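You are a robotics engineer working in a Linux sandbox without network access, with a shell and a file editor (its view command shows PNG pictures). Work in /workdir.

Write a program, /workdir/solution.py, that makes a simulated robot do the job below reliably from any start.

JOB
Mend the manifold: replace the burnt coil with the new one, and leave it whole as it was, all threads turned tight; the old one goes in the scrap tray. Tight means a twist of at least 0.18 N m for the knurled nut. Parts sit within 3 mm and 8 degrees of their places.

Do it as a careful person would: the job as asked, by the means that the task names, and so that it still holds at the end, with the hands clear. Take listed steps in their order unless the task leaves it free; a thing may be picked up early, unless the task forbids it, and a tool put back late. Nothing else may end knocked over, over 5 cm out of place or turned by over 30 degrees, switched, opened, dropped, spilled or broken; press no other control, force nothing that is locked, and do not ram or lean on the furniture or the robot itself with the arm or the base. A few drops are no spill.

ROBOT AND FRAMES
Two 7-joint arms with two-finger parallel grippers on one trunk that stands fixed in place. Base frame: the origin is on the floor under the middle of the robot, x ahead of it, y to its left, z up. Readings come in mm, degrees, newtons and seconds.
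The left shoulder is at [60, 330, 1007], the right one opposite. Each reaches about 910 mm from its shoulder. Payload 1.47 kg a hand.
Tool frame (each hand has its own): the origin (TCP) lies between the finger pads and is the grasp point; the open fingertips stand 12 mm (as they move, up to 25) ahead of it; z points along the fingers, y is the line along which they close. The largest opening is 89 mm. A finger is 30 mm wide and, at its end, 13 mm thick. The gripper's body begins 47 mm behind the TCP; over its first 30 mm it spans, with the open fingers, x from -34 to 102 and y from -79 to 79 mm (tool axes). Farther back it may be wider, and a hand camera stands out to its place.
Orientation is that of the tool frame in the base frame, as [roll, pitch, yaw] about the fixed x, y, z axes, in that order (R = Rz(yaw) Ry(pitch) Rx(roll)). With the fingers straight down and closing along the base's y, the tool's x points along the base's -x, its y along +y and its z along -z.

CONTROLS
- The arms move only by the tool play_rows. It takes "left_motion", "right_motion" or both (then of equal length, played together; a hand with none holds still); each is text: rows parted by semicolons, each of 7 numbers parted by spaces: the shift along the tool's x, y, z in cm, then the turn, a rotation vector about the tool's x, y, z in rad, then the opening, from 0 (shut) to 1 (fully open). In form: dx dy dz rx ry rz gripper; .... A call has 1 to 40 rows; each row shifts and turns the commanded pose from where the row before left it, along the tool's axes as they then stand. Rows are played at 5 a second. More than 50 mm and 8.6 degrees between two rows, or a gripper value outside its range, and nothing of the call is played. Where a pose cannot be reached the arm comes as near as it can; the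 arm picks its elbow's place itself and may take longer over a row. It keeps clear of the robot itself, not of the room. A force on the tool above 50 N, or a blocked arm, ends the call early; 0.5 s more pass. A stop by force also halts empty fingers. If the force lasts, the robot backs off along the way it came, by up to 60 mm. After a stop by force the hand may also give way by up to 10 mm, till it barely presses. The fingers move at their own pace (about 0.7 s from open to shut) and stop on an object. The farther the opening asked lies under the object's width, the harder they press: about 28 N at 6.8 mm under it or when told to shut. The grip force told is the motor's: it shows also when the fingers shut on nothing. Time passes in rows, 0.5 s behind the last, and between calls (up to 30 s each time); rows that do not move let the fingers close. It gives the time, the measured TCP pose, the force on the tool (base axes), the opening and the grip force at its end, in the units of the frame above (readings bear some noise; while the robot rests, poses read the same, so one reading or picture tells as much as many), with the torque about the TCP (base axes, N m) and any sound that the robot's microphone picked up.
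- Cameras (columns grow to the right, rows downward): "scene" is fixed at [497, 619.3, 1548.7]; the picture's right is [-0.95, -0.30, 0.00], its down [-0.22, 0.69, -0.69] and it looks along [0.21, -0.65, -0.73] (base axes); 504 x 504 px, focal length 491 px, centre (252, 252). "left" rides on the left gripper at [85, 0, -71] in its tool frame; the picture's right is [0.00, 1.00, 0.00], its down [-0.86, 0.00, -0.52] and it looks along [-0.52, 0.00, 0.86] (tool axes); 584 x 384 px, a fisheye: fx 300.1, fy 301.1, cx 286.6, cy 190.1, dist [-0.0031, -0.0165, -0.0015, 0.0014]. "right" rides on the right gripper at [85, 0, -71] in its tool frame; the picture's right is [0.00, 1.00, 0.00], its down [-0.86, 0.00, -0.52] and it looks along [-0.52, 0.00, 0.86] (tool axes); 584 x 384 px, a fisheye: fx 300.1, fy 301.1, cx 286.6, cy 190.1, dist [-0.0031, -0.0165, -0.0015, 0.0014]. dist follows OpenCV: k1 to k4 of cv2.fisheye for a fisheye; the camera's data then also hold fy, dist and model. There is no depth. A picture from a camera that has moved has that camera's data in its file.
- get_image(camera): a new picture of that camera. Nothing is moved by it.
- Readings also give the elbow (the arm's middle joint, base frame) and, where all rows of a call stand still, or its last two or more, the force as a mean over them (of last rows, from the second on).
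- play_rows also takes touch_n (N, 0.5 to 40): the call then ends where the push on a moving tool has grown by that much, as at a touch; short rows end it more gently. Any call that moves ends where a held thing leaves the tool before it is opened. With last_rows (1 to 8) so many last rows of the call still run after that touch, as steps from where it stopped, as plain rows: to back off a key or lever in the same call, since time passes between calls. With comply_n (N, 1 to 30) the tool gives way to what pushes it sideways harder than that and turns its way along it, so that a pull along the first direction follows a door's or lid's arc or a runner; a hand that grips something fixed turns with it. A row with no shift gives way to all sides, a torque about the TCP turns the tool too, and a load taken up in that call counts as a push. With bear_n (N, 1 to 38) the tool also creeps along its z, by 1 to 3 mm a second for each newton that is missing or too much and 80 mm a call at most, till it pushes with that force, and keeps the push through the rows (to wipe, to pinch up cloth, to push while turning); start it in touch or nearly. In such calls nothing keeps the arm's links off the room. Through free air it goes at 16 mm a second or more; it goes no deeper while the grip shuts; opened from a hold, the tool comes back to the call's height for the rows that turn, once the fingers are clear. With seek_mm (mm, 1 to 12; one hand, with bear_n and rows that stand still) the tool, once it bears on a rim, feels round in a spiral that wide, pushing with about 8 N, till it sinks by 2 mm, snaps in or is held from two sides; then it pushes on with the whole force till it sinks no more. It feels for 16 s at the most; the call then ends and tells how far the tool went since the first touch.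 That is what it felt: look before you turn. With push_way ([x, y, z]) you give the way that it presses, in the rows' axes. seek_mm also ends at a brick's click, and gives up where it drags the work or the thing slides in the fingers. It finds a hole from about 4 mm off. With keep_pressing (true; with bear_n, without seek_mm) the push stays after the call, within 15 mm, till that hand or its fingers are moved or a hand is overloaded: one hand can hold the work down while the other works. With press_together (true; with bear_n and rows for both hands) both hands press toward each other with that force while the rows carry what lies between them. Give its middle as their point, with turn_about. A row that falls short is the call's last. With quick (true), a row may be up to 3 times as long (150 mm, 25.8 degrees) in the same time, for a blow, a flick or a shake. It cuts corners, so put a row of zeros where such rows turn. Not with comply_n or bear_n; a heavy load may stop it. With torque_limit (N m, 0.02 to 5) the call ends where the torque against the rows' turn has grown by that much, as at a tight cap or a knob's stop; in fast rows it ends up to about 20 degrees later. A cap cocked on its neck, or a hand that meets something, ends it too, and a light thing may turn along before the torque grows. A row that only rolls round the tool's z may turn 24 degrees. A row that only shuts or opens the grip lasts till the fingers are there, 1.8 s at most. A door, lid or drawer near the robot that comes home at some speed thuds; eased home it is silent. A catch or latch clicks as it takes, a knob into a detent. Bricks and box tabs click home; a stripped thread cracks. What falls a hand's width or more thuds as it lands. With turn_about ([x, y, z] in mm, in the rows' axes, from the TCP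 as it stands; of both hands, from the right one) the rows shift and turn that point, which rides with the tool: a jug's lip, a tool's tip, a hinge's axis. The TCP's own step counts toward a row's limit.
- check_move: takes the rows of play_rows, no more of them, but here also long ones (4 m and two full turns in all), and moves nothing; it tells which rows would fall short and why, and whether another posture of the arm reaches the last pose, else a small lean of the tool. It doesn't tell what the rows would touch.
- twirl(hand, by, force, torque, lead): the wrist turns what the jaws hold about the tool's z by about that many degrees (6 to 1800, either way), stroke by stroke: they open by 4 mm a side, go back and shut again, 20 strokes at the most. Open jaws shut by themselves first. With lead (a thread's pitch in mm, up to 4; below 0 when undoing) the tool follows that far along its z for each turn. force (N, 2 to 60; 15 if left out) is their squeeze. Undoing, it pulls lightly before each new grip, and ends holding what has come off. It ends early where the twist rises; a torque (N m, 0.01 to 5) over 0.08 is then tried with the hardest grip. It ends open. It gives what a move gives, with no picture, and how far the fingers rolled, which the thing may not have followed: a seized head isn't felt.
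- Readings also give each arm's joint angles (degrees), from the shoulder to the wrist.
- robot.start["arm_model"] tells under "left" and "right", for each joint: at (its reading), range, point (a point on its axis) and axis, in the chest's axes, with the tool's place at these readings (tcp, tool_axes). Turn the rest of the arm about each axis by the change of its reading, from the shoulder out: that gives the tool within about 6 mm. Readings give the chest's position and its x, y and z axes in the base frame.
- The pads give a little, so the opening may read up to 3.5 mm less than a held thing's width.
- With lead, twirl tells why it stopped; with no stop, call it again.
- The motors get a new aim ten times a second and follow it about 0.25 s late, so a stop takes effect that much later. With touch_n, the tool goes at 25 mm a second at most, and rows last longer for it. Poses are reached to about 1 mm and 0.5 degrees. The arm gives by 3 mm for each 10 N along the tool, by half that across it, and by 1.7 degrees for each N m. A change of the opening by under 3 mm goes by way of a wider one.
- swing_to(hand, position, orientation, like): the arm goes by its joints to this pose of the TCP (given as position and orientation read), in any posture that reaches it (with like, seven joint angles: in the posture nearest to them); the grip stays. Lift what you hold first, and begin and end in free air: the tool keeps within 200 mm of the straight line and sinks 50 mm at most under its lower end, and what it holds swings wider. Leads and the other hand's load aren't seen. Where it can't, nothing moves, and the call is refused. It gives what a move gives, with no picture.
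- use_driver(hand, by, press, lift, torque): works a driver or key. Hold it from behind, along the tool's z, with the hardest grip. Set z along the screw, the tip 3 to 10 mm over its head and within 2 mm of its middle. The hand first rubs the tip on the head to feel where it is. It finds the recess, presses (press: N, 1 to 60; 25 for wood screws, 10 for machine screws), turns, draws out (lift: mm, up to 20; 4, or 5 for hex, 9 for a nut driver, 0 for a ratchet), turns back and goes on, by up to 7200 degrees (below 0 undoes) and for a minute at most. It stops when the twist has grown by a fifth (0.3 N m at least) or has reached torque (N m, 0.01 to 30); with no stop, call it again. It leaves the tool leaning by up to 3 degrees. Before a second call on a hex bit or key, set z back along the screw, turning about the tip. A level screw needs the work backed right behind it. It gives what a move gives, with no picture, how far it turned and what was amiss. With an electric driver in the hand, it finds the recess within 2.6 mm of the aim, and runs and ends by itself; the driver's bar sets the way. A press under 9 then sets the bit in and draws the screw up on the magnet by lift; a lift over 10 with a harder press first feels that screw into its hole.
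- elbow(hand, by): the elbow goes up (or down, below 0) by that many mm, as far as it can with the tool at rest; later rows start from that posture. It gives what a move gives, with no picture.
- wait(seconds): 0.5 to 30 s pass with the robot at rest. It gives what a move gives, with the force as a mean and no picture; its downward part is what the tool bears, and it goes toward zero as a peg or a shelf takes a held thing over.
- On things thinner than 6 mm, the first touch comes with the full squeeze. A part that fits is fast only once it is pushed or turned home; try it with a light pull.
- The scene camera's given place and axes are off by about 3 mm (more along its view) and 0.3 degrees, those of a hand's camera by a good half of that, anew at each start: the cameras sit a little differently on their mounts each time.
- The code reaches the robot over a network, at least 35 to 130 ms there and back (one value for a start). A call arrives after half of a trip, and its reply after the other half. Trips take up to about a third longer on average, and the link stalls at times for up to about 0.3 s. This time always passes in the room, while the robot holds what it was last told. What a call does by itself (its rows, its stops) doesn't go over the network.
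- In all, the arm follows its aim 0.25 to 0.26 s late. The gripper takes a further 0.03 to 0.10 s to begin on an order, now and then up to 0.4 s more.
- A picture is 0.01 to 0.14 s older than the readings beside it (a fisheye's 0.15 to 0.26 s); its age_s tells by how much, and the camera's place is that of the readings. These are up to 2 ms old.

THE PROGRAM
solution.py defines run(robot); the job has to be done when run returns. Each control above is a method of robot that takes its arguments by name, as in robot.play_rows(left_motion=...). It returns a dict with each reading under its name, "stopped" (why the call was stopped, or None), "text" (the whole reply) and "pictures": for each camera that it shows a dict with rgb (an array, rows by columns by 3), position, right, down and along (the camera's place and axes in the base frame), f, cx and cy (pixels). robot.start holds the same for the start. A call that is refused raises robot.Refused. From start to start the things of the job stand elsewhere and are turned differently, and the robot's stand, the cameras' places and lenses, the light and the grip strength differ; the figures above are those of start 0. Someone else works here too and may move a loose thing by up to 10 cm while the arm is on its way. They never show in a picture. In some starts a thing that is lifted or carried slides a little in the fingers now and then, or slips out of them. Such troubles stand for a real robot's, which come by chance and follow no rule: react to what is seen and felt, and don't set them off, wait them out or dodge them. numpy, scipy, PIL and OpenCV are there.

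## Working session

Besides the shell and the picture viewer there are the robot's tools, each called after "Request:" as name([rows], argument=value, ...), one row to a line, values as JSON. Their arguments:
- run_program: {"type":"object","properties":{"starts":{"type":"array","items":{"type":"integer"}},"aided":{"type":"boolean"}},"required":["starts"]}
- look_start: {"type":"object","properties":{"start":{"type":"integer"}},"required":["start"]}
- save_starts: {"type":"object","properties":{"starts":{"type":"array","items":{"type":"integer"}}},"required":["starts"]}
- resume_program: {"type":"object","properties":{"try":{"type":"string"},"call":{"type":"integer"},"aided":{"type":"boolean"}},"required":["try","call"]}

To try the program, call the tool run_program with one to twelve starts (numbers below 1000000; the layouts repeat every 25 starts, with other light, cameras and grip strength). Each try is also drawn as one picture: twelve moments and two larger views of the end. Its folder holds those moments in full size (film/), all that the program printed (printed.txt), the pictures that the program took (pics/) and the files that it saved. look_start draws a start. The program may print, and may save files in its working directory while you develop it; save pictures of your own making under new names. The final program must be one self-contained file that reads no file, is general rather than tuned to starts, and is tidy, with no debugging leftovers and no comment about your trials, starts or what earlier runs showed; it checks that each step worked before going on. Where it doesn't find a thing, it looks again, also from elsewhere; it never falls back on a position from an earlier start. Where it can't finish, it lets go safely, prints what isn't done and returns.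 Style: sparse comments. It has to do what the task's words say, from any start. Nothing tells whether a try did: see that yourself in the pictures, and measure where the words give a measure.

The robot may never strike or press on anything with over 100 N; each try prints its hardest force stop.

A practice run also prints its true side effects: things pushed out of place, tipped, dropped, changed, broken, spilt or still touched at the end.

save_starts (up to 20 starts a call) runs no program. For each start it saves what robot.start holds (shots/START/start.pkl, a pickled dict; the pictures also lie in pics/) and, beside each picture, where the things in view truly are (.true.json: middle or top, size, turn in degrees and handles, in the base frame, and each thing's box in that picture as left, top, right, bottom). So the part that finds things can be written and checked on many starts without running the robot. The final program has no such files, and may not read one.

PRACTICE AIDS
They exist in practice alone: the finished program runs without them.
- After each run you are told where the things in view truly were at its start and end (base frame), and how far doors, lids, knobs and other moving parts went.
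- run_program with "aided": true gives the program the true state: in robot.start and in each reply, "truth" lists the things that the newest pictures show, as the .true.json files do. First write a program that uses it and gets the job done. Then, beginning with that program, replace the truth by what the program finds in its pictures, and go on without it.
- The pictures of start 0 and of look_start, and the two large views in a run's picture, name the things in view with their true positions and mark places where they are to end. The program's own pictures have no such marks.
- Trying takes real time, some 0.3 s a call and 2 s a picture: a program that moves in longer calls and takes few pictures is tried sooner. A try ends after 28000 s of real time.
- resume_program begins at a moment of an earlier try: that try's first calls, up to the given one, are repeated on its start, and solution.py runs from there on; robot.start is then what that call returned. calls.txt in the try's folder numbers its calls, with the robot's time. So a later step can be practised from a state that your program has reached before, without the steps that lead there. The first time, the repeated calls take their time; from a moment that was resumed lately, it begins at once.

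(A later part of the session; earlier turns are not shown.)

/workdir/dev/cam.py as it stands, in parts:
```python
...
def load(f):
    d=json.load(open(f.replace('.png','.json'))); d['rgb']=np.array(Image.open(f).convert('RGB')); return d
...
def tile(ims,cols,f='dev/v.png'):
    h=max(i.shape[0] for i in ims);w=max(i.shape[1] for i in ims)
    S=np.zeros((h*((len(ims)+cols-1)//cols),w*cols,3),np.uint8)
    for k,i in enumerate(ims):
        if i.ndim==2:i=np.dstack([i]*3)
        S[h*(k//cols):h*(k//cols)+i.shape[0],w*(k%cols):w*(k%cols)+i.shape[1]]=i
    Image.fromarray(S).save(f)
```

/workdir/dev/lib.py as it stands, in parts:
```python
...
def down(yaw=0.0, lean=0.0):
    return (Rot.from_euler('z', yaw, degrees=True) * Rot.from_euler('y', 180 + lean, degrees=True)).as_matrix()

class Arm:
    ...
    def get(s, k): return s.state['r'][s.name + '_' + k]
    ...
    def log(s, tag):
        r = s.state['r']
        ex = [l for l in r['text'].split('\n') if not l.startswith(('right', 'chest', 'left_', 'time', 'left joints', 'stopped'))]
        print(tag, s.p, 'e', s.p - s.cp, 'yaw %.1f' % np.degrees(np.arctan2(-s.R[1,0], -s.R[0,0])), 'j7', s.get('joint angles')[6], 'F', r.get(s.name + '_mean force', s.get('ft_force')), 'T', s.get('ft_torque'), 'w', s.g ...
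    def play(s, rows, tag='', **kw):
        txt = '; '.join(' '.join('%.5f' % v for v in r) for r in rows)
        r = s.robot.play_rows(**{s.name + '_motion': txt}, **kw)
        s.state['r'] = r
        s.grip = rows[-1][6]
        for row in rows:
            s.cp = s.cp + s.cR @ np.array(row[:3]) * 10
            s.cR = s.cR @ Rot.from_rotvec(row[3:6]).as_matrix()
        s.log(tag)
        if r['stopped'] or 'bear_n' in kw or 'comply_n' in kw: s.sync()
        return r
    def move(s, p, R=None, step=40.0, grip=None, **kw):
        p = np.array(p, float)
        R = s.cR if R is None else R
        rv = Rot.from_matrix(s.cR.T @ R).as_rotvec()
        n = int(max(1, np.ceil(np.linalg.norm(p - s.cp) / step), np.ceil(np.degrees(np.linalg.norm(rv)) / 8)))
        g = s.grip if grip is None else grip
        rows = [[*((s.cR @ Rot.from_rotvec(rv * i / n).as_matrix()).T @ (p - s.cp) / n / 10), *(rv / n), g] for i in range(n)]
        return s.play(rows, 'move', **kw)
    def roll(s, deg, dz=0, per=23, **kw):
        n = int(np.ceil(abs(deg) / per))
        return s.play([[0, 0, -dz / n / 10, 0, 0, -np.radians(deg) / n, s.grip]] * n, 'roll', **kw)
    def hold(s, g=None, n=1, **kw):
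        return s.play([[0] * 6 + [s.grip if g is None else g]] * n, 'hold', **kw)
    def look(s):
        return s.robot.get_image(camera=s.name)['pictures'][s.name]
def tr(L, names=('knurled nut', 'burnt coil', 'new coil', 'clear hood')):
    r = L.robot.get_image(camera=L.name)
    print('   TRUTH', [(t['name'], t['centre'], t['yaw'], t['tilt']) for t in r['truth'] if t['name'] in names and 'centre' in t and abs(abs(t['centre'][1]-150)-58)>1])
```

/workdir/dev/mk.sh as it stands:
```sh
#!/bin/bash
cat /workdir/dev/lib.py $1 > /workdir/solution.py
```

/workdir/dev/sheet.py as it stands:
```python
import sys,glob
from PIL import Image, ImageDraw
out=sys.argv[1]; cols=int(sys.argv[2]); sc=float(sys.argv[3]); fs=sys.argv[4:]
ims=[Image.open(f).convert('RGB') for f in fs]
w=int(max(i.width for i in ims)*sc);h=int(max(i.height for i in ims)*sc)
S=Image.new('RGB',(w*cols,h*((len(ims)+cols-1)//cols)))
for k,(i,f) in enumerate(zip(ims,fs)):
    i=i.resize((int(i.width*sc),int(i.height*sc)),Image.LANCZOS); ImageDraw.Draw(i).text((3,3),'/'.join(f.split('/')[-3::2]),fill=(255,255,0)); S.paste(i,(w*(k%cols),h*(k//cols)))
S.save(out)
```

```bash
cd /workdir; dev/last 200 | grep -v '^move.*  $'; D=$(ls -d runs/*|tail -1); tail -1 $D/calls.txt; python3 dev/sheet.py dev/v.png 4 .8 $(ls $D/pics/*left.png | tail -n 12)
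```

```text
move [599.5 239.5 767.7] e [-0.5 -0.5 12.7] yaw 90.1 j7 -86.5 F [-0.6, 0.1, 0.6] T [-0.01, 0.01, 0.0] w 25.9 27.9 t 212.1 stopped in row 1 (left hand): the force on the tool changed by as much as was 
hold [599.5 239.5 767.7] e [0. 0. 0.] yaw 90.1 j7 -86.5 F [-0.16, -0.22, 0.03] T [0.02, -0.01, 0.0] w 40.2 0.1 t 213.1  
   TRUTH [('new coil', [578.0, 136.0, 756.0], -35.0, 0), ('clear hood', [649.0, 400.0, 795.0], -90.0, 0), ('knurled nut', [599.0, 240.0, 746.0], -90.0, 0), ('burnt coil', [725.0, 150.0, 812.0], -90.0,
hold [723.7 150.7 833.4] e [-1.3  0.7 -1.6] yaw 179.6 j7 6.2 F [-0.26, -0.53, 0.36] T [-0.09, 0.01, 0.04] w 26.1 27.9 t 222.4  
   TRUTH [('new coil', [578.0, 136.0, 756.0], -35.0, 0), ('clear hood', [649.0, 400.0, 795.0], -90.0, 0), ('knurled nut', [599.0, 240.0, 746.0], -90.0, 0), ('burnt coil', [726.0, 151.0, 867.0], -90.0,
hold [724.1 150.6 887.9] e [-0.9  0.6 -2.1] yaw 179.6 j7 7.3 F [-0.07, 0.24, -0.71] T [-0.02, 0.01, -0.01] w 26.1 27.7 t 227.2  
move [616. -68. 918.] e [13. 27. -2.] yaw 99.6 j7 -27.1 F [-0.9, 0.0, -0.9] T [0.01, 0.0, -0.02] w 26.1 27.4 t 232.8  ['left hand out of reach, approached as far as the arm can: row 13 (row 13: the ar
move [613.7 -68.1 781.5] e [10.7 26.9 26.5] yaw 99.6 j7 -21.8 F [0.4, -0.7, -0.1] T [0.0, 0.03, 0.0] w 26.1 27.8 t 236.5 stopped in row 2 (left hand): the force on the tool changed by as much as was a
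hold [613.7 -68.1 781.4] e [ 0.   0.  -0.1] yaw 99.6 j7 -21.8 F [0.06, -0.28, 0.15] T [0.0, -0.03, 0.0] w 39.6 0.0 t 237.5  
move [610.7 -78.9 842. ] e [  7.7  16.1 -58. ] yaw 99.6 j7 -23.1 F [-0.1, 0.0, -0.2] T [-0.01, 0.0, 0.0] w 39.6 0.1 t 238.7  ['left hand out of reach, approached as far as the arm can: row 3 (row 3: t
   TRUTH [('new coil', [578.0, 136.0, 756.0], -35.0, 0), ('clear hood', [649.0, 400.0, 795.0], -90.0, 0), ('knurled nut', [599.0, 240.0, 746.0], -90.0, 0), ('burnt coil', [614.0, -69.0, 760.0], -170.0
move [733.3 165.3 823. ] e [  8.3  15.3 -47. ] yaw 99.5 j7 -47.1 F [-1.1, 2.0, 2.9] T [0.0, 0.09, -0.02] w 39.8 0.8 t 242.2 stopped in row 1 (left hand): the force on the tool passed its limit at 50 N
move [725.7 150.7 870.5] e [0.7 0.7 0.5] yaw -180.0 j7 32.2 F [0.0, -0.4, 0.0] T [0.0, -0.03, -0.04] w 39.8 0.1 t 245.2  ['stops so far: 1, the hardest at 50 N']
move [724.7 150.3 897.3] e [-0.3  0.3 -2.7] yaw 179.9 j7 31.0 F [0.5, 0.0, 0.3] T [-0.03, 0.01, 0.02] w 39.8 0.0 t 246.2  ['stops so far: 1, the hardest at 50 N']
move [578.7 135.7 899.9] e [ 0.7 -0.3 -0.1] yaw 54.9 j7 -70.2 F [-0.8, -0.8, 0.6] T [-0.01, 0.02, 0.0] w 39.8 0.1 t 250.2  ['stops so far: 1, the hardest at 50 N']
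move [578.  133.8 779.3] e [ 0.  -2.2  0.3] yaw 55.0 j7 -65.8 F [0.2, -0.2, 0.1] T [-0.01, 0.01, 0.02] w 39.8 0.1 t 251.9  ['stops so far: 1, the hardest at 50 N']
hold [578.  133.9 779.6] e [ 0.  -2.1  0.6] yaw 55.0 j7 -65.8 F [-0.32, 0.44, 0.36] T [0.03, 0.01, 0.0] w 25.9 27.9 t 253.1  ['stops so far: 1, the hardest at 50 N']
move [577.6 136.1 899.4] e [-0.4  0.1 -0.6] yaw 55.0 j7 -70.2 F [1.0, 0.5, -1.1] T [0.0, 0.0, -0.02] w 25.9 27.8 t 255.3  ['stops so far: 1, the hardest at 50 N']
hold [577.7 136.2 899.5] e [-0.3  0.2 -0.5] yaw 55.0 j7 -70.3 F [0.08, -0.34, -0.78] T [-0.02, 0.03, 0.0] w 25.9 27.8 t 256.5  ['stops so far: 1, the hardest at 50 N']
move [724.8 150.4 900.2] e [-0.2  0.4  0.2] yaw 179.8 j7 30.8 F [-0.4, 0.1, -1.0] T [0.0, 0.01, 0.03] w 25.9 28.3 t 260.4  ['stops so far: 1, the hardest at 50 N']
   TRUTH [('new coil', [723.0, 151.0, 877.0], 90.0, 1), ('clear hood', [649.0, 400.0, 795.0], -90.0, 0), ('knurled nut', [599.0, 240.0, 746.0], -90.0, 0), ('burnt coil', [614.0, -69.0, 760.0], -170.0,
191 260.5 s get_image
```

View /workdir/dev/v.png

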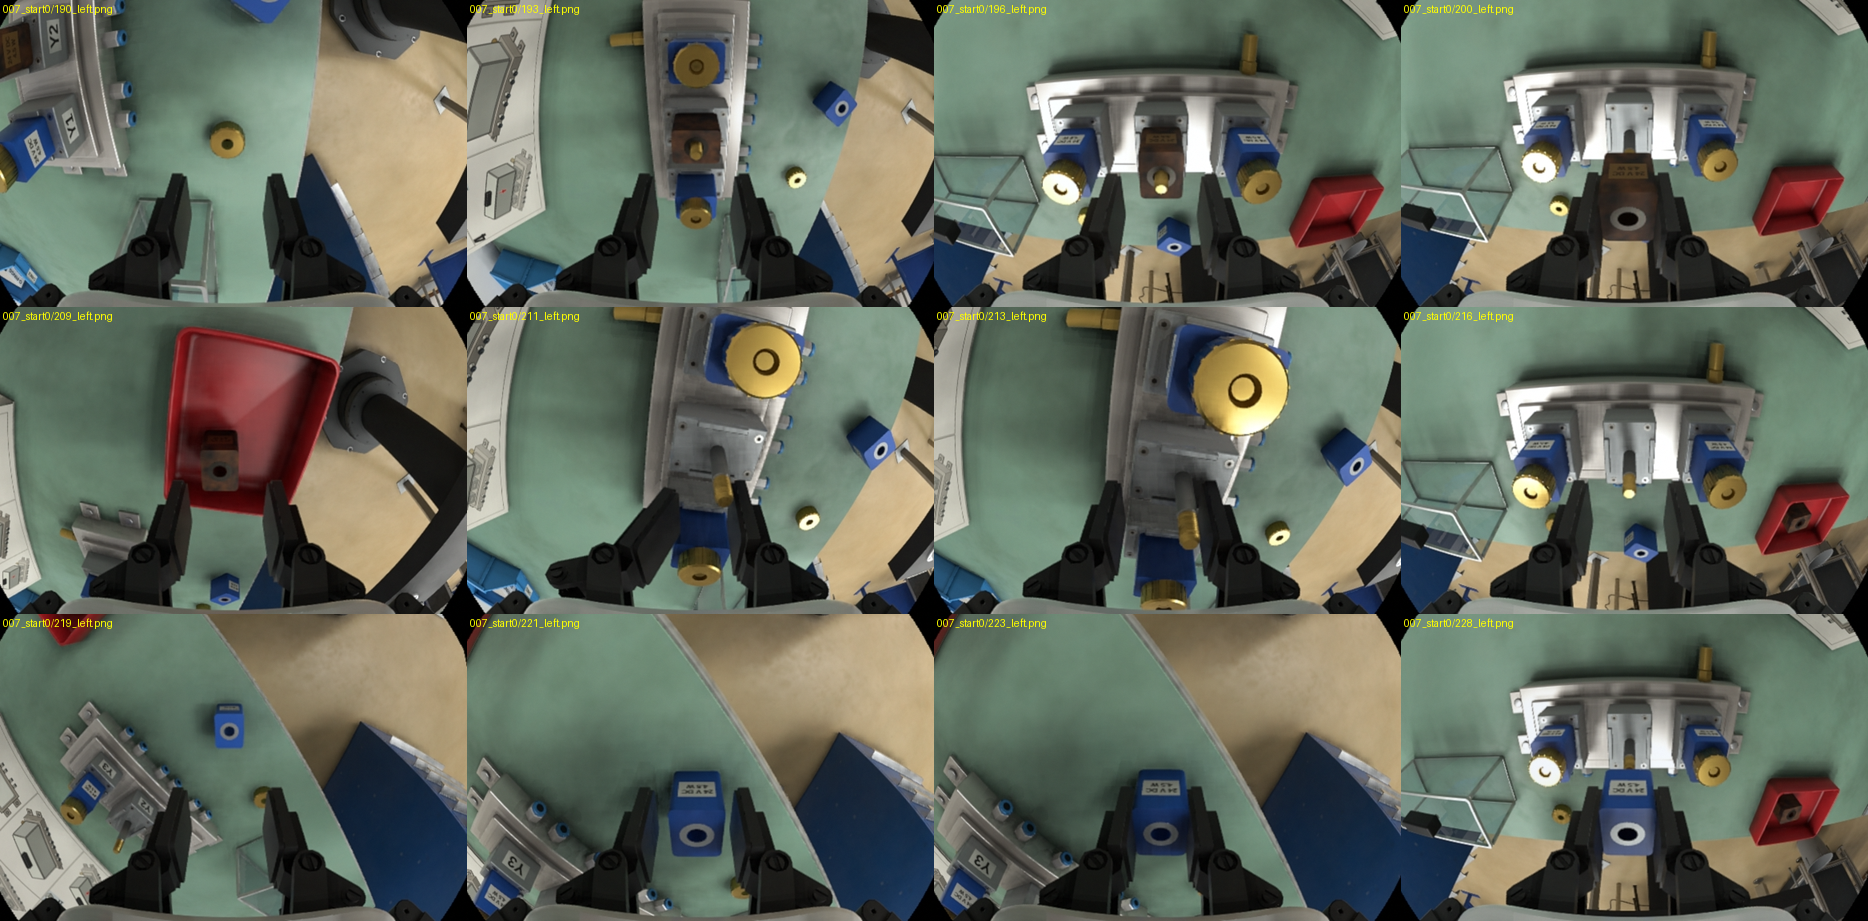

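```bash
cd /workdir; python3 - <<'E'
s=open('dev/lib.py').read()
s=s.replace("'left joints', 'stopped'))","'left joints', 'stopped', 'stops so'))")
s=s.replace("(r['stopped'] or '').replace('the commanded pose', 'cp')[:150]","(r['stopped'] or '').replace('the commanded pose', 'cp').replace('the force on the tool changed by as much as was asked', 'TOUCH').replace('(left hand)','').split('; cp')[0][:250]")
s=s.replace("        if r['stopped'] or 'bear_n'","        if 'out of reach' in r['text']: raise RuntimeError('reach')\n        if r['stopped'] or 'bear_n'")
s=s.replace("print(tag, s.p, 'e', s.p - s.cp,","if tag: print(tag, s.p,")
s=s.replace("def move(s, p, R=None, step=40.0, grip=None, **kw)","def move(s, p, R=None, step=40.0, grip=None, tag='', **kw)").replace("s.play(rows, 'move', **kw)","s.play(rows, tag or ('touch' if kw else ''), **kw)")
open('dev/lib.py','w').write(s)
E
cat > dev/e6.py <<'E'
def run(robot):
    st = {'r': robot.wait(seconds=0.5)}
    L = Arm(robot, 'left', st)
    M = np.array([726.8, 150, 0.])
    for off in [(0, 3), (0, 2), (2.0, 0), (0, 1.2), (-1.2, 0)]:
        o = np.array([*off, 0])
        L.move(M + o + [0, 0, 882])
        print('off', off)
        L.move(M + o + [0, 0, 858], step=1.5, touch_n=4)
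        L.move(L.cp * [1, 1, 0] + [0, 0, 882], step=5)
    tr(L)
    L.move(M + [0, 2.5, 882])
    L.move(M + [0, 2.5, 858], step=1.5, touch_n=3)
    L.hold(n=3, bear_n=8, seek_mm=5)
    tr(L)
    L.move(L.cp - [0, 0, 45], step=3, touch_n=8)
    tr(L)
    L.roll(15, per=1.5, torque_limit=0.1)
    L.roll(-30, per=1.5, torque_limit=0.1)
    L.move(L.cp, down(180))
    L.hold(.45)
    L.move(L.cp + [0, 0, 40]); tr(L)
    L.move(M + [0, 0, 900])
    L.move([599.5, 239.5, 900], down(90))
    L.move([599.5, 239.5, 800]); L.look()
    L.move([599.5, 239.5, 767.5]); L.hold(0); L.look()
    L.move([599.5, 239.5, 900], step=20); L.look()
    L.move([725, 150, 900], down(180), step=20); L.roll(150); L.move([725, 150, 872]); tr(L); L.hold()
E
dev/mk.sh dev/e6.py
```

```text
(no output)
```

Request:
resume_program(try="007_start0", call=191, aided=true)

```text
start 0: the program ran to its end; ended at 328 s after 43 calls; force stops 0; side effects: vb nut is still touched; picture: runs/008_start0/film.png
truly, at the start (base frame, mm): coil middle [725.0, 208.0, 812.0], turned -90.0 degrees; new coil middle [578.0, 136.0, 756.0], turned -35.0 degrees; coil middle [725.0, 92.0, 812.0], turned -90.0 degrees; clear hood middle [725.0, 150.0, 819.0], turned -90.0 degrees; knurled nut middle [725.0, 208.0, 834.0], turned -90.0 degrees; knurled nut middle [725.0, 150.0, 834.0], turned -90.0 degrees; knurled nut middle [725.0, 92.0, 834.0], turned -90.0 degrees; burnt coil middle [725.0, 150.0, 812.0], turned -90.0 degrees; scrap tray top [603.0, -95.0, 744.0], turned -91.0 degrees; scrap tray middle [603.0, -95.0, 757.0], turned -91.0 degrees
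truly, at the end (base frame, mm): coil middle [725.0, 208.0, 812.0], turned -90.0 degrees; new coil middle [725.0, 150.0, 812.0], turned 90.0 degrees; coil middle [725.0, 92.0, 812.0], turned -90.0 degrees; clear hood middle [649.0, 400.0, 795.0], turned -90.0 degrees; knurled nut middle [725.0, 208.0, 834.0], turned -90.0 degrees; knurled nut middle [725.0, 149.0, 852.0], turned 150.0 degrees; knurled nut middle [725.0, 92.0, 834.0], turned -103.0 degrees; burnt coil middle [614.0, -68.0, 760.0], turned -170.0 degrees; scrap tray top [603.0, -95.0, 744.0], turned -91.0 degrees; leaflet middle [989.0, 80.0, 873.0], turned -108.0 degrees; scrap tray middle [603.0, -95.0, 757.0], turned -91.0 degrees
 -0.3] T [-0.02, -0.06, -0.04] w 25.9 27.7 t 285.8  
off (-1.2, 0)
touch [726.7 150.  863.6] yaw 179.7 j7 32.0 F [0.2, -0.5, -0.1] T [0.01, -0.05, -0.01] w 25.9 27.7 t 291.6 stopped in row 14 : TOUCH 
   TRUTH [('new coil', [722.0, 150.0, 870.0], 90.0, 0), ('clear hood', [649.0, 400.0, 795.0], -90.0, 0), ('knurled nut', [600.0, 239.0, 746.0], -90.0, 0), ('burnt coil', [614.0, -68.0, 760.0], -170.0, 0)]
touch [725.8 152.3 867.9] yaw 179.7 j7 31.8 F [-0.4, 0.7, 0.2] T [-0.01, 0.0, 0.01] w 25.9 27.7 t 297.2 stopped in row 13 : TOUCH 
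hold [726.9 150.5 852.8] yaw -179.9 j7 32.7 F [-0.26, 0.12, 3.31] T [-0.01, -0.02, -0.03] w 25.9 28.0 t 300.3 stopped in row 3 : it sank and bears again, or is held from two sides ['the left tool went since the first touch: [0.8, -1.1, -15.0]']
   TRUTH [('new coil', [724.0, 150.0, 840.0], 90.0, 1), ('clear hood', [649.0, 400.0, 795.0], -90.0, 0), ('knurled nut', [600.0, 239.0, 746.0], -90.0, 0), ('burnt coil', [614.0, -68.0, 760.0], -170.0, 0)]
touch [727.8 149.6 825.3] yaw -179.9 j7 33.0 F [0.8, 0.5, 0.2] T [0.02, 0.01, -0.01] w 25.9 28.0 t 303.6 stopped in row 13 : TOUCH 
   TRUTH [('new coil', [725.0, 150.0, 812.0], 90.0, 1), ('clear hood', [649.0, 400.0, 795.0], -90.0, 0), ('knurled nut', [600.0, 239.0, 746.0], -90.0, 0), ('burnt coil', [614.0, -68.0, 760.0], -170.0, 0)]
roll [727.9 150.5 825.3] yaw -176.9 j7 35.8 F [0.6, -0.7, -1.1] T [-0.01, 0.01, -0.1] w 25.9 28.1 t 305.1 stopped in row 4 : the torque grew by the amount asked 
roll [727.9 150.2 825.2] yaw 176.9 j7 29.6 F [-0.1, -0.1, -0.3] T [0.03, -0.01, 0.08] w 25.9 28.7 t 306.8 stopped in row 6 : the torque grew by the amount asked 
hold [728.1 150.6 825. ] yaw -179.6 j7 32.6 F [-0.21, -0.12, -0.05] T [-0.03, 0.04, 0.01] w 39.7 0.1 t 308.7  
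   TRUTH [('new coil', [725.0, 150.0, 812.0], 90.0, 0), ('clear hood', [649.0, 400.0, 795.0], -90.0, 0), ('knurled nut', [600.0, 239.0, 746.0], -90.0, 0), ('burnt coil', [614.0, -68.0, 760.0], -170.0, 0)]
hold [597.9 238.7 767.4] yaw 90.1 j7 -44.1 F [0.06, -0.07, 0.27] T [-0.05, -0.01, -0.02] w 26.2 27.9 t 318.7  
roll [725.  149.9 900.6] yaw -29.9 j7 174.2 F [0.2, 0.4, -1.6] T [-0.01, -0.02, -0.01] w 26.2 28.2 t 326.4  
   TRUTH [('new coil', [725.0, 150.0, 812.0], 90.0, 0), ('clear hood', [649.0, 400.0, 795.0], -90.0, 0), ('knurled nut', [724.0, 149.0, 852.0], 150.0, 1), ('burnt coil', [614.0, -68.0, 760.0], -170.0, 0)]
hold [724.  149.6 873.3] yaw -30.0 j7 174.7 F [-0.26, -0.06, -0.41] T [0.01, 0.03, 0.01] w 26.2 28.0 t 328.3
```

```bash
cd /workdir; dev/last 400|head -24; D=$(ls -d runs/*|tail -1); tail -1 $D/calls.txt
```

```text
off (0, 3)
touch [727. 153. 868.] yaw 179.7 j7 31.8 F [0.4, -0.2, 1.0] T [0.03, 0.03, 0.01] w 25.9 27.8 t 267.1 stopped in row 12 : TOUCH 
off (0, 2)
touch [727.2 150.8 858.3] yaw 179.7 j7 32.0 F [1.6, -1.3, -0.3] T [-0.06, -0.06, 0.0] w 25.9 27.9 t 273.0  
off (2.0, 0)
touch [728.8 150.  858.2] yaw 179.7 j7 31.6 F [1.0, 0.1, -1.1] T [-0.02, -0.03, 0.04] w 25.9 27.9 t 279.5  
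off (0, 1.2)
touch [726.9 150.3 858.3] yaw 179.7 j7 31.7 F [2.6, -0.4, -0.3] T [-0.02, -0.06, -0.04] w 25.9 27.7 t 285.8  
off (-1.2, 0)
touch [726.7 150.  863.6] yaw 179.7 j7 32.0 F [0.2, -0.5, -0.1] T [0.01, -0.05, -0.01] w 25.9 27.7 t 291.6 stopped in row 14 : TOUCH 
   TRUTH [('new coil', [722.0, 150.0, 870.0], 90.0, 0), ('clear hood', [649.0, 400.0, 795.0], -90.0, 0), ('knurled nut', [600.0, 239.0, 746.0], -90.0, 0), ('burnt coil', [614.0, -68.0, 760.0], -170.0, 0)]
touch [725.8 152.3 867.9] yaw 179.7 j7 31.8 F [-0.4, 0.7, 0.2] T [-0.01, 0.0, 0.01] w 25.9 27.7 t 297.2 stopped in row 13 : TOUCH 
hold [726.9 150.5 852.8] yaw -179.9 j7 32.7 F [-0.26, 0.12, 3.31] T [-0.01, -0.02, -0.03] w 25.9 28.0 t 300.3 stopped in row 3 : it sank and bears again, or is held from two sides ['the left tool went since the first touch: [0.8, -1.1, -15.0]']
   TRUTH [('new coil', [724.0, 150.0, 840.0], 90.0, 1), ('clear hood', [649.0, 400.0, 795.0], -90.0, 0), ('knurled nut', [600.0, 239.0, 746.0], -90.0, 0), ('burnt coil', [614.0, -68.0, 760.0], -170.0, 0)]
touch [727.8 149.6 825.3] yaw -179.9 j7 33.0 F [0.8, 0.5, 0.2] T [0.02, 0.01, -0.01] w 25.9 28.0 t 303.6 stopped in row 13 : TOUCH 
   TRUTH [('new coil', [725.0, 150.0, 812.0], 90.0, 1), ('clear hood', [649.0, 400.0, 795.0], -90.0, 0), ('knurled nut', [600.0, 239.0, 746.0], -90.0, 0), ('burnt coil', [614.0, -68.0, 760.0], -170.0, 0)]
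roll [727.9 150.5 825.3] yaw -176.9 j7 35.8 F [0.6, -0.7, -1.1] T [-0.01, 0.01, -0.1] w 25.9 28.1 t 305.1 stopped in row 4 : the torque grew by the amount asked 
roll [727.9 150.2 825.2] yaw 176.9 j7 29.6 F [-0.1, -0.1, -0.3] T [0.03, -0.01, 0.08] w 25.9 28.7 t 306.8 stopped in row 6 : the torque grew by the amount asked 
hold [728.1 150.6 825. ] yaw -179.6 j7 32.6 F [-0.21, -0.12, -0.05] T [-0.03, 0.04, 0.01] w 39.7 0.1 t 308.7  
   TRUTH [('new coil', [725.0, 150.0, 812.0], 90.0, 0), ('clear hood', [649.0, 400.0, 795.0], -90.0, 0), ('knurled nut', [600.0, 239.0, 746.0], -90.0, 0), ('burnt coil', [614.0, -68.0, 760.0], -170.0, 0)]
hold [597.9 238.7 767.4] yaw 90.1 j7 -44.1 F [0.06, -0.07, 0.27] T [-0.05, -0.01, -0.02] w 26.2 27.9 t 318.7  
roll [725.  149.9 900.6] yaw -29.9 j7 174.2 F [0.2, 0.4, -1.6] T [-0.01, -0.02, -0.01] w 26.2 28.2 t 326.4  
   TRUTH [('new coil', [725.0, 150.0, 812.0], 90.0, 0), ('clear hood', [649.0, 400.0, 795.0], -90.0, 0), ('knurled nut', [724.0, 149.0, 852.0], 150.0, 1), ('burnt coil', [614.0, -68.0, 760.0], -170.0, 0)]
hold [724.  149.6 873.3] yaw -30.0 j7 174.7 F [-0.26, -0.06, -0.41] T [0.01, 0.03, 0.01] w 26.2 28.0 t 328.3  
234 328.3 s play_rows
```

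```bash
cd /workdir; cat > dev/e7.py <<'E'
def run(robot):
    st = {'r': robot.wait(seconds=0.5)}
    L = Arm(robot, 'left', st)
    M = np.array([726.8, 150, 0.])
    o = np.array([0, 4, 0])
    L.move(M + o + [0, 0, 882], tag='m'); tr(L, ['new coil'])
    for z in [880, 879, 878, 877, 876, 875, 873, 871, 869, 867]:
        r = L.move(M + o + [0, 0, z], tag='m')
        tr(L, ['new coil'])
        if r['stopped'] or L.get('ft_force')[2] > 25: break
    L.move(M + o + [0, 0, 885], tag='m'); tr(L, ['new coil'])
E
dev/mk.sh dev/e7.py
```

```text
(no output)
```

Request:
resume_program(try="007_start0", call=191, aided=true)

```text
start 0: the program ran to its end; ended at 275 s after 25 calls; force stops 0; side effects: vb coil is still touched; picture: runs/009_start0/film.png
truly, at the start (base frame, mm): coil middle [725.0, 208.0, 812.0], turned -90.0 degrees; new coil middle [578.0, 136.0, 756.0], turned -35.0 degrees; coil middle [725.0, 92.0, 812.0], turned -90.0 degrees; clear hood middle [725.0, 150.0, 819.0], turned -90.0 degrees; knurled nut middle [725.0, 208.0, 834.0], turned -90.0 degrees; knurled nut middle [725.0, 150.0, 834.0], turned -90.0 degrees; knurled nut middle [725.0, 92.0, 834.0], turned -90.0 degrees; burnt coil middle [725.0, 150.0, 812.0], turned -90.0 degrees; scrap tray top [603.0, -95.0, 744.0], turned -91.0 degrees; scrap tray middle [603.0, -95.0, 757.0], turned -91.0 degrees
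truly, at the end (base frame, mm): coil middle [725.0, 208.0, 812.0], turned -90.0 degrees; new coil middle [724.0, 154.0, 871.0], turned 90.0 degrees; coil middle [725.0, 92.0, 812.0], turned -90.0 degrees; clear hood middle [649.0, 400.0, 795.0], turned -90.0 degrees; knurled nut middle [725.0, 208.0, 834.0], turned -90.0 degrees; knurled nut middle [600.0, 239.0, 746.0], turned -90.0 degrees; knurled nut middle [725.0, 92.0, 834.0], turned -103.0 degrees; burnt coil middle [614.0, -68.0, 760.0], turned -170.0 degrees; scrap tray top [603.0, -95.0, 744.0], turned -91.0 degrees; leaflet middle [989.0, 80.0, 873.0], turned -108.0 degrees; scrap tray middle [603.0, -95.0, 757.0], turned -91.0 degrees
m [727.3 153.9 881.2] yaw 179.7 j7 31.3 F [0.8, -0.6, -1.2] T [0.03, 0.0, 0.0] w 25.9 27.5 t 264.1  
   TRUTH [('new coil', [724.0, 154.0, 868.0], 90.0, 0)]
m [727.3 154.  879.6] yaw 179.7 j7 31.4 F [0.3, -0.1, 0.0] T [0.04, 0.03, 0.01] w 25.9 27.8 t 265.1  
   TRUTH [('new coil', [724.0, 154.0, 867.0], 90.0, 0)]
m [727.2 153.9 878.3] yaw 179.7 j7 31.4 F [-0.4, 0.2, -0.8] T [0.0, 0.01, -0.03] w 25.9 27.4 t 266.1  
   TRUTH [('new coil', [724.0, 154.0, 865.0], 90.0, 0)]
m [727.4 153.9 876.9] yaw 179.7 j7 31.4 F [0.8, -0.6, 0.0] T [-0.02, 0.01, -0.02] w 25.9 27.7 t 267.1  
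   TRUTH [('new coil', [724.0, 154.0, 864.0], 90.0, 0)]
m [727.4 153.9 875.7] yaw 179.7 j7 31.5 F [-0.5, 0.1, -0.9] T [-0.01, 0.02, 0.02] w 25.9 28.4 t 268.1  
   TRUTH [('new coil', [724.0, 154.0, 863.0], 90.0, 0)]
m [727.3 153.9 874.2] yaw 179.7 j7 31.5 F [0.0, -0.6, -1.0] T [0.01, 0.0, 0.05] w 25.9 28.3 t 269.0  
   TRUTH [('new coil', [724.0, 154.0, 861.0], 90.0, 0)]
m [727.3 153.9 874. ] yaw 179.7 j7 31.5 F [0.4, 0.6, -0.4] T [-0.01, 0.02, 0.03] w 25.9 27.9 t 270.0  
   TRUTH [('new coil', [724.0, 154.0, 861.0], 90.0, 0)]
m [727.5 153.7 871.1] yaw 179.7 j7 31.6 F [-0.5, -0.4, 0.6] T [-0.04, 0.05, 0.03] w 25.9 27.8 t 271.0  
   TRUTH [('new coil', [724.0, 154.0, 858.0], 90.0, 0)]
m [727.6 153.5 869.4] yaw 179.7 j7 31.7 F [-0.3, -0.3, -0.7] T [-0.01, 0.0, -0.02] w 25.9 27.9 t 272.0  
   TRUTH [('new coil', [724.0, 154.0, 856.0], 90.0, 0)]
m [727.2 153.5 868.1] yaw 179.7 j7 31.7 F [0.4, 0.6, -0.7] T [0.01, -0.02, 0.0] w 25.9 27.9 t 273.0  
   TRUTH [('new coil', [724.0, 154.0, 855.0], 90.0, 0)]
m [727.4 153.3 868. ] yaw 179.7 j7 31.7 F [-0.7, 1.0, 2.3] T [-0.02, 0.03, -0.01] w 25.9 27.3 t 274.0  
   TRUTH [('new coil', [724.0, 153.0, 855.0], 90.0, 0)]
m [726.7 154.1 883.7] yaw 179.7 j7 31.8 F [0.1, 0.6, -0.9] T [-0.01, -0.01, 0.0] w 25.9 27.9 t 275.1  
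   TRUTH [('new coil', [724.0, 154.0, 871.0], 90.0, 0)]
```

```bash
cd /workdir; dev/last 400|head -5
```

```text
m [727.3 153.9 881.2] yaw 179.7 j7 31.3 F [0.8, -0.6, -1.2] T [0.03, 0.0, 0.0] w 25.9 27.5 t 264.1  
   TRUTH [('new coil', [724.0, 154.0, 868.0], 90.0, 0)]
m [727.3 154.  879.6] yaw 179.7 j7 31.4 F [0.3, -0.1, 0.0] T [0.04, 0.03, 0.01] w 25.9 27.8 t 265.1  
   TRUTH [('new coil', [724.0, 154.0, 867.0], 90.0, 0)]
m [727.2 153.9 878.3] yaw 179.7 j7 31.4 F [-0.4, 0.2, -0.8] T [0.0, 0.01, -0.03] w 25.9 27.4 t 266.1  
```

```bash
cd /workdir; ls runs/009_start0/pics | head -8; dev/py -c "
from cam import *
import glob
f=[sorted(glob.glob('runs/007_start0/pics/*left.png'))[-2],sorted(glob.glob('runs/007_start0/pics/*left.png'))[-1]]+sorted(glob.glob('runs/009_start0/pics/*left.png'))[-12:][:2]
print(f)
tile([cv2.resize(load(x)['rgb'][150:350,190:390],None,fx=2.2,fy=2.2,interpolation=cv2.INTER_CUBIC) for x in f],4)"; cat runs/009_start0/calls.txt | sed -n '186,196p'
```

```text
230_left.json
230_left.png
233_left.json
233_left.png
235_left.json
235_left.png
237_left.json
237_left.png
['runs/007_start0/pics/223_left.png', 'runs/007_start0/pics/228_left.png', 'runs/009_start0/pics/233_left.png', 'runs/009_start0/pics/235_left.png']
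186 253.1 s play_rows
187 253.2 s get_image
188 255.3 s play_rows
189 256.5 s play_rows
190 260.4 s play_rows
191 262.1 s get_image
192 263.3 s wait
193 264.1 s play_rows
194 264.2 s get_image
195 265.1 s play_rows
196 265.2 s get_image
```

View /workdir/dev/v.png

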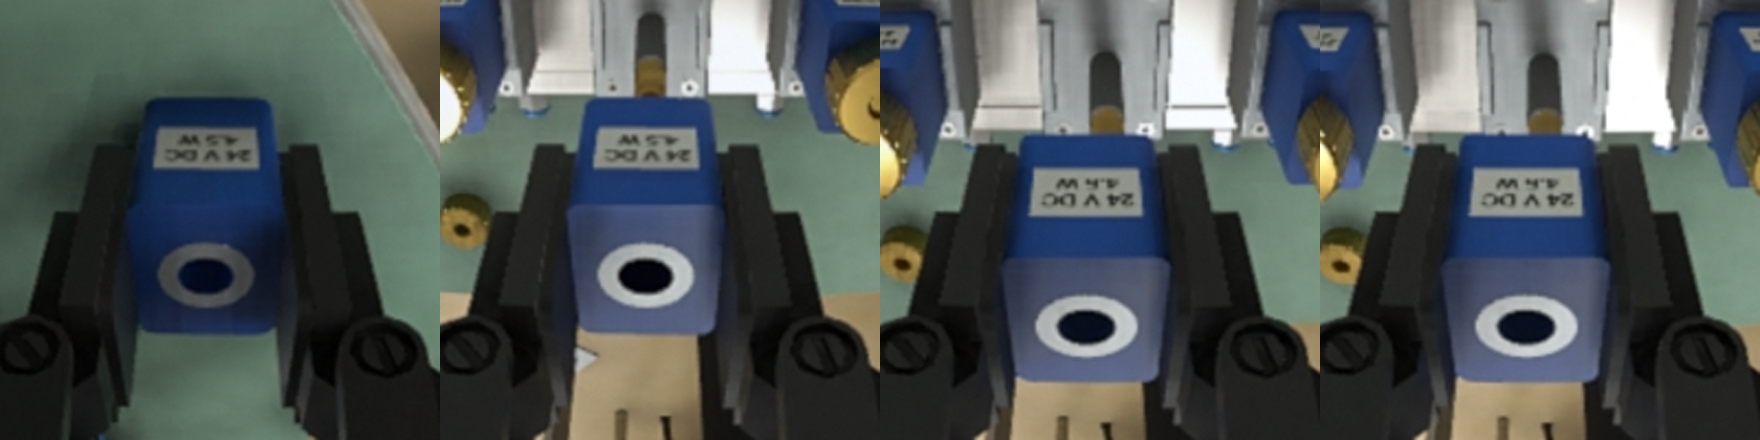

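```bash
cd /workdir; cat > dev/e7.py <<'E'
def run(robot):
    st = {'r': robot.wait(seconds=0.5)}
    L = Arm(robot, 'left', st)
    M = np.array([726.8, 150, 0.])
    tr(L, ['new coil'])
    for z in [905, 925, 905, 890, 884, 880]:
        r = L.move(M + [0, 0, z], tag='m', step=5)
        tr(L, ['new coil'])
E
dev/mk.sh dev/e7.py
```

```text
(no output)
```

Request:
resume_program(try="007_start0", call=191, aided=true)

```text
start 0: the program ran to its end; ended at 272 s after 14 calls; force stops 0; side effects: vb coil is still touched; picture: runs/010_start0/film.png
truly, at the start (base frame, mm): coil middle [725.0, 208.0, 812.0], turned -90.0 degrees; new coil middle [578.0, 136.0, 756.0], turned -35.0 degrees; coil middle [725.0, 92.0, 812.0], turned -90.0 degrees; clear hood middle [725.0, 150.0, 819.0], turned -90.0 degrees; knurled nut middle [725.0, 208.0, 834.0], turned -90.0 degrees; knurled nut middle [725.0, 150.0, 834.0], turned -90.0 degrees; knurled nut middle [725.0, 92.0, 834.0], turned -90.0 degrees; burnt coil middle [725.0, 150.0, 812.0], turned -90.0 degrees; scrap tray top [603.0, -95.0, 744.0], turned -91.0 degrees; scrap tray middle [603.0, -95.0, 757.0], turned -91.0 degrees
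truly, at the end (base frame, mm): coil middle [725.0, 208.0, 812.0], turned -90.0 degrees; new coil middle [724.0, 150.0, 865.0], turned 90.0 degrees; coil middle [725.0, 92.0, 812.0], turned -90.0 degrees; clear hood middle [649.0, 400.0, 795.0], turned -90.0 degrees; knurled nut middle [725.0, 208.0, 834.0], turned -90.0 degrees; knurled nut middle [600.0, 239.0, 746.0], turned -90.0 degrees; knurled nut middle [725.0, 92.0, 834.0], turned -103.0 degrees; burnt coil middle [614.0, -68.0, 760.0], turned -170.0 degrees; scrap tray top [603.0, -95.0, 744.0], turned -91.0 degrees; leaflet middle [989.0, 80.0, 873.0], turned -108.0 degrees; scrap tray middle [603.0, -95.0, 757.0], turned -91.0 degrees
   TRUTH [('new coil', [720.0, 150.0, 878.0], 90.0, 0)]
m [726.6 149.3 903.9] yaw 179.7 j7 30.5 F [0.6, -0.6, -1.5] T [0.03, -0.01, 0.0] w 25.9 27.5 t 264.7  
   TRUTH [('new coil', [724.0, 150.0, 891.0], 90.0, 0)]
m [726.5 149.8 924.1] yaw 179.7 j7 29.4 F [0.3, -0.1, 0.1] T [0.04, 0.03, 0.01] w 25.9 27.8 t 266.2  
   TRUTH [('new coil', [723.0, 150.0, 911.0], 90.0, 0)]
m [726.8 149.8 903.1] yaw 179.7 j7 30.3 F [-0.4, 0.2, -0.7] T [0.0, 0.01, -0.03] w 25.9 27.4 t 268.0  
   TRUTH [('new coil', [724.0, 150.0, 890.0], 90.0, 0)]
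m [726.9 149.5 888.8] yaw 179.7 j7 31.8 F [-0.5, 0.2, -1.1] T [0.0, -0.04, 0.0] w 25.9 27.3 t 269.6  
   TRUTH [('new coil', [724.0, 150.0, 876.0], 90.0, 0)]
m [727.2 149.7 882.6] yaw 179.7 j7 31.9 F [-0.3, 0.3, -0.1] T [0.04, -0.01, 0.0] w 25.9 28.0 t 270.8  
   TRUTH [('new coil', [724.0, 150.0, 870.0], 90.0, 0)]
m [727.4 149.8 879.1] yaw 179.7 j7 32.0 F [0.7, -0.2, -0.3] T [-0.03, 0.0, 0.02] w 25.9 27.9 t 271.8  
   TRUTH [('new coil', [724.0, 150.0, 866.0], 90.0, 0)]
```

```bash
cd /workdir; cat > dev/e8.py <<'E'
def tq(L, n=6):
    v = []
    for i in range(n):
        r = L.robot.wait(seconds=0.5); L.state['r'] = r; v.append(r['left_ft_torque'][2])
    print('   tz', v, np.mean(v)); return r
def run(robot):
    st = {'r': robot.wait(seconds=0.5)}
    L = Arm(robot, 'left', st)
    M = np.array([725, 150, 0.])
    tr(L, ['knurled nut'])
    L.roll(-10)
    L.move(M + [0, 0, 850], step=1.5, touch_n=3); tr(L, ['knurled nut'])
    for k in range(10):
        if k == 0: r = L.roll(-290, bear_n=3, torque_limit=0.12, per=15)
        else: r = L.roll(-290, -1.25 * 290 / 360, torque_limit=0.12)
        if r['stopped']: break
        if k < 2:
            z = L.cp[2]
            r = L.move(L.cp + [0, 0, 4], step=1, touch_n=4)
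            L.move(M + [0, 0, z])
        tr(L, ['knurled nut'])
        L.play([[0] * 6 + [36 / 89]]); L.roll(290); L.play([[0] * 6 + [0]])
    print(tq(L)['text'])
    tr(L, ['knurled nut'])
    for i in range(16):
        L.roll(-3, per=3)
        if abs(L.get('ft_torque')[2]) > 0.3: break
    tq(L)
    tr(L, ['knurled nut'])
E
dev/mk.sh dev/e8.py
```

```text
(no output)
```

Request:
resume_program(try="008_start0", call=234, aided=true)

```text
start 0: the program ran to its end; ended at 421 s after 61 calls; force stops 0; side effects: vb nut is still touched; picture: runs/011_start0/film.png
truly, at the start (base frame, mm): coil middle [725.0, 208.0, 812.0], turned -90.0 degrees; new coil middle [578.0, 136.0, 756.0], turned -35.0 degrees; coil middle [725.0, 92.0, 812.0], turned -90.0 degrees; clear hood middle [725.0, 150.0, 819.0], turned -90.0 degrees; knurled nut middle [725.0, 208.0, 834.0], turned -90.0 degrees; knurled nut middle [725.0, 150.0, 834.0], turned -90.0 degrees; knurled nut middle [725.0, 92.0, 834.0], turned -90.0 degrees; burnt coil middle [725.0, 150.0, 812.0], turned -90.0 degrees; scrap tray top [603.0, -95.0, 744.0], turned -91.0 degrees; scrap tray middle [603.0, -95.0, 757.0], turned -91.0 degrees
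truly, at the end (base frame, mm): coil middle [725.0, 208.0, 812.0], turned -90.0 degrees; new coil middle [725.0, 150.0, 812.0], turned 90.0 degrees; coil middle [725.0, 92.0, 812.0], turned -90.0 degrees; clear hood middle [649.0, 400.0, 795.0], turned -90.0 degrees; knurled nut middle [725.0, 208.0, 834.0], turned -90.0 degrees; knurled nut middle [725.0, 150.0, 834.0], turned 124.0 degrees; knurled nut middle [725.0, 92.0, 834.0], turned -103.0 degrees; burnt coil middle [614.0, -68.0, 760.0], turned -170.0 degrees; scrap tray top [603.0, -95.0, 744.0], turned -91.0 degrees; leaflet middle [989.0, 80.0, 873.0], turned -108.0 degrees; scrap tray middle [603.0, -95.0, 757.0], turned -91.0 degrees
l [725.4 149.9 860.5] yaw 29.9 j7 -118.1 F [2.0, -2.7, -1.5] T [-0.08, -0.04, 0.02] w 26.0 28.3 t 371.1  
   TRUTH [('knurled nut', [725.0, 150.0, 838.0], 63.0, 0)]
roll [726.5 150.8 860.3] yaw -39.6 j7 160.6 F [0.2, -0.1, -0.7] T [0.02, 0.01, -0.02] w 36.0 0.0 t 375.5  
roll [725.9 150.3 859.3] yaw 30.2 j7 -117.7 F [0.1, -1.0, -0.3] T [0.0, -0.09, -0.03] w 25.0 27.7 t 379.8  
   TRUTH [('knurled nut', [725.0, 150.0, 837.0], 135.0, 0)]
roll [725.8 150.5 858.6] yaw -39.3 j7 160.5 F [-0.7, -0.1, -0.6] T [-0.01, 0.0, 0.04] w 35.5 0.1 t 384.2  
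roll [725.5 149.8 858.1] yaw 30.1 j7 -118.0 F [-2.6, -0.1, 0.9] T [-0.07, 0.04, 0.03] w 26.1 27.8 t 388.5  
   TRUTH [('knurled nut', [725.0, 150.0, 836.0], -156.0, 0)]
roll [725.3 150.2 857.5] yaw -39.3 j7 161.4 F [0.2, -1.1, 0.0] T [-0.02, -0.02, 0.02] w 36.1 0.1 t 392.9  
roll [725.1 149.8 857. ] yaw 29.9 j7 -117.2 F [-1.6, -1.9, -0.2] T [0.05, 0.02, 0.0] w 26.0 28.0 t 397.2  
   TRUTH [('knurled nut', [725.0, 150.0, 835.0], -84.0, 0)]
roll [726.3 150.8 856.1] yaw -39.7 j7 160.1 F [0.5, -0.2, 0.1] T [0.0, 0.0, 0.0] w 36.2 0.1 t 401.6  
roll [725.3 149.6 855.9] yaw 170.3 j7 17.5 F [-1.1, -1.0, -0.2] T [-0.08, 0.01, -0.11] w 25.3 28.2 t 405.0 stopped in row 9 : the torque grew by the amount asked 
   tz [-0.08, -0.05, -0.07, -0.02, -0.01, -0.04] -0.045000000000000005
time: 411.7
left_position: [725.3, 149.6, 855.8]
left_orientation: [-179.4, 0.9, -9.5]
left_ft_force: [-1.3, 0.6, 0.9]
left_mean force: [-0.49, -0.01, 0.35]
left_ft_torque: [-0.11, 0.02, -0.04]
left_gripper_width: 25.3
left_grasp_force: 27.7
left_joint angles: [-1.3, 58.7, 35.4, 53.0, -30.9, 76.9, 17.7]
left_elbow: [333.6, 305.2, 1122.2]
right_position: [484.9, -97.5, 1063.6]
right_orientation: [-180.0, 0.0, 179.9]
right_ft_force: [-0.5, 0.4, -0.6]
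right_mean force: [-0.05, 0.09, -0.24]
right_ft_torque: [-0.01, 0.01, -0.02]
right_gripper_width: 88.8
right_grasp_force: 0.1
right_joint angles: [24.8, 0.9, 4.0, 100.0, -0.1, 79.1, -151.2]
right_elbow: [110.6, -303.9, 1298.0]
chest position: [-0.0, 0.0, 1006.9]
chest axes: [[1.0, 0.0, 0.0], [0.0, 1.0, 0.0], [0.0, 0.0, 1.0]]
   TRUTH [('knurled nut', [725.0, 150.0, 834.0], 124.0, 0)]
roll [725.5 149.6 855.8] yaw 167.9 j7 15.2 F [0.5, 0.5, 0.0] T [-0.09, -0.06, 0.25] w 25.3 28.0 t 412.7  
roll [725.5 149.6 855.8] yaw 164.9 j7 12.4 F [-0.2, -0.6, 0.4] T [-0.03, 0.05, 0.36] w 25.7 27.8 t 413.6  
   tz [0.1, 0.12, 0.17, 0.12, 0.16, 0.1] 0.12833333333333333
   TRUTH [('knurled nut', [725.0, 150.0, 834.0], 124.0, 0)]
```

```bash
cd /workdir; dev/last 220| grep -v -e ^right -e ^chest | head -42
```

```text
   TRUTH [('knurled nut', [726.0, 149.0, 849.0], 150.0, 2)]
roll [725.8 148.8 872.2] yaw -39.8 j7 165.1 F [-0.6, -0.3, -0.2] T [-0.01, 0.02, -0.01] w 26.0 27.5 t 333.0  
touch [725.1 149.9 865.4] yaw -39.7 j7 165.4 F [0.4, -0.1, 0.9] T [0.03, 0.05, 0.02] w 26.0 27.8 t 334.8 stopped in row 6 : TOUCH 
   TRUTH [('knurled nut', [725.0, 150.0, 842.0], 141.0, 0)]
roll [725.  149.6 863.9] yaw 29.8 j7 -117.8 F [-3.8, 0.7, 1.5] T [-0.05, 0.03, 0.06] w 26.0 27.8 t 339.6  
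touch [725.  149.6 863.9] yaw 29.9 j7 -117.9 F [-2.1, -0.3, 1.7] T [-0.05, 0.05, -0.04] w 26.0 27.7 t 341.1 stopped in row 4 : TOUCH 
   TRUTH [('knurled nut', [725.0, 150.0, 841.0], -149.0, 0)]
roll [725.6 150.2 863.8] yaw -39.7 j7 160.8 F [-0.3, -0.5, 0.4] T [0.01, 0.0, -0.01] w 36.1 0.1 t 346.4  
roll [725.2 149.7 862.9] yaw 30.1 j7 -117.6 F [-2.6, -3.1, 0.4] T [-0.05, 0.07, 0.04] w 25.3 27.1 t 350.9  
touch [725.2 149.7 862.9] yaw 30.1 j7 -117.6 F [-0.9, -0.2, 0.0] T [-0.02, -0.01, -0.01] w 25.3 27.9 t 352.8 stopped in row 4 : TOUCH 
   TRUTH [('knurled nut', [725.0, 150.0, 840.0], -76.0, 0)]
roll [726.2 150.2 863.3] yaw -39.4 j7 160.6 F [0.2, -0.7, -0.6] T [0.06, 0.0, -0.02] w 35.8 0.1 t 358.0  
roll [725.5 149.9 862.2] yaw 30.0 j7 -117.7 F [-1.4, -1.9, -0.2] T [-0.02, -0.03, -0.02] w 25.6 27.9 t 362.3  
   TRUTH [('knurled nut', [725.0, 150.0, 839.0], -8.0, 0)]
roll [725.8 151.3 861.1] yaw -39.3 j7 160.2 F [0.0, -0.1, -0.2] T [-0.01, 0.0, 0.02] w 35.4 0.0 t 366.7  
roll [725.4 149.9 860.5] yaw 29.9 j7 -118.1 F [2.0, -2.7, -1.5] T [-0.08, -0.04, 0.02] w 26.0 28.3 t 371.1  
   TRUTH [('knurled nut', [725.0, 150.0, 838.0], 63.0, 0)]
roll [726.5 150.8 860.3] yaw -39.6 j7 160.6 F [0.2, -0.1, -0.7] T [0.02, 0.01, -0.02] w 36.0 0.0 t 375.5  
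roll [725.9 150.3 859.3] yaw 30.2 j7 -117.7 F [0.1, -1.0, -0.3] T [0.0, -0.09, -0.03] w 25.0 27.7 t 379.8  
   TRUTH [('knurled nut', [725.0, 150.0, 837.0], 135.0, 0)]
roll [725.8 150.5 858.6] yaw -39.3 j7 160.5 F [-0.7, -0.1, -0.6] T [-0.01, 0.0, 0.04] w 35.5 0.1 t 384.2  
roll [725.5 149.8 858.1] yaw 30.1 j7 -118.0 F [-2.6, -0.1, 0.9] T [-0.07, 0.04, 0.03] w 26.1 27.8 t 388.5  
   TRUTH [('knurled nut', [725.0, 150.0, 836.0], -156.0, 0)]
roll [725.3 150.2 857.5] yaw -39.3 j7 161.4 F [0.2, -1.1, 0.0] T [-0.02, -0.02, 0.02] w 36.1 0.1 t 392.9  
roll [725.1 149.8 857. ] yaw 29.9 j7 -117.2 F [-1.6, -1.9, -0.2] T [0.05, 0.02, 0.0] w 26.0 28.0 t 397.2  
   TRUTH [('knurled nut', [725.0, 150.0, 835.0], -84.0, 0)]
roll [726.3 150.8 856.1] yaw -39.7 j7 160.1 F [0.5, -0.2, 0.1] T [0.0, 0.0, 0.0] w 36.2 0.1 t 401.6  
roll [725.3 149.6 855.9] yaw 170.3 j7 17.5 F [-1.1, -1.0, -0.2] T [-0.08, 0.01, -0.11] w 25.3 28.2 t 405.0 stopped in row 9 : the torque grew by the amount asked 
   tz [-0.08, -0.05, -0.07, -0.02, -0.01, -0.04] -0.045000000000000005
time: 411.7
left_position: [725.3, 149.6, 855.8]
left_orientation: [-179.4, 0.9, -9.5]
left_ft_force: [-1.3, 0.6, 0.9]
left_mean force: [-0.49, -0.01, 0.35]
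left_ft_torque: [-0.11, 0.02, -0.04]
left_gripper_width: 25.3
left_grasp_force: 27.7
left_joint angles: [-1.3, 58.7, 35.4, 53.0, -30.9, 76.9, 17.7]
left_elbow: [333.6, 305.2, 1122.2]
   TRUTH [('knurled nut', [725.0, 150.0, 834.0], 124.0, 0)]
roll [725.5 149.6 855.8] yaw 167.9 j7 15.2 F [0.5, 0.5, 0.0] T [-0.09, -0.06, 0.25] w 25.3 28.0 t 412.7  
roll [725.5 149.6 855.8] yaw 164.9 j7 12.4 F [-0.2, -0.6, 0.4] T [-0.03, 0.05, 0.36] w 25.7 27.8 t 413.6  
```

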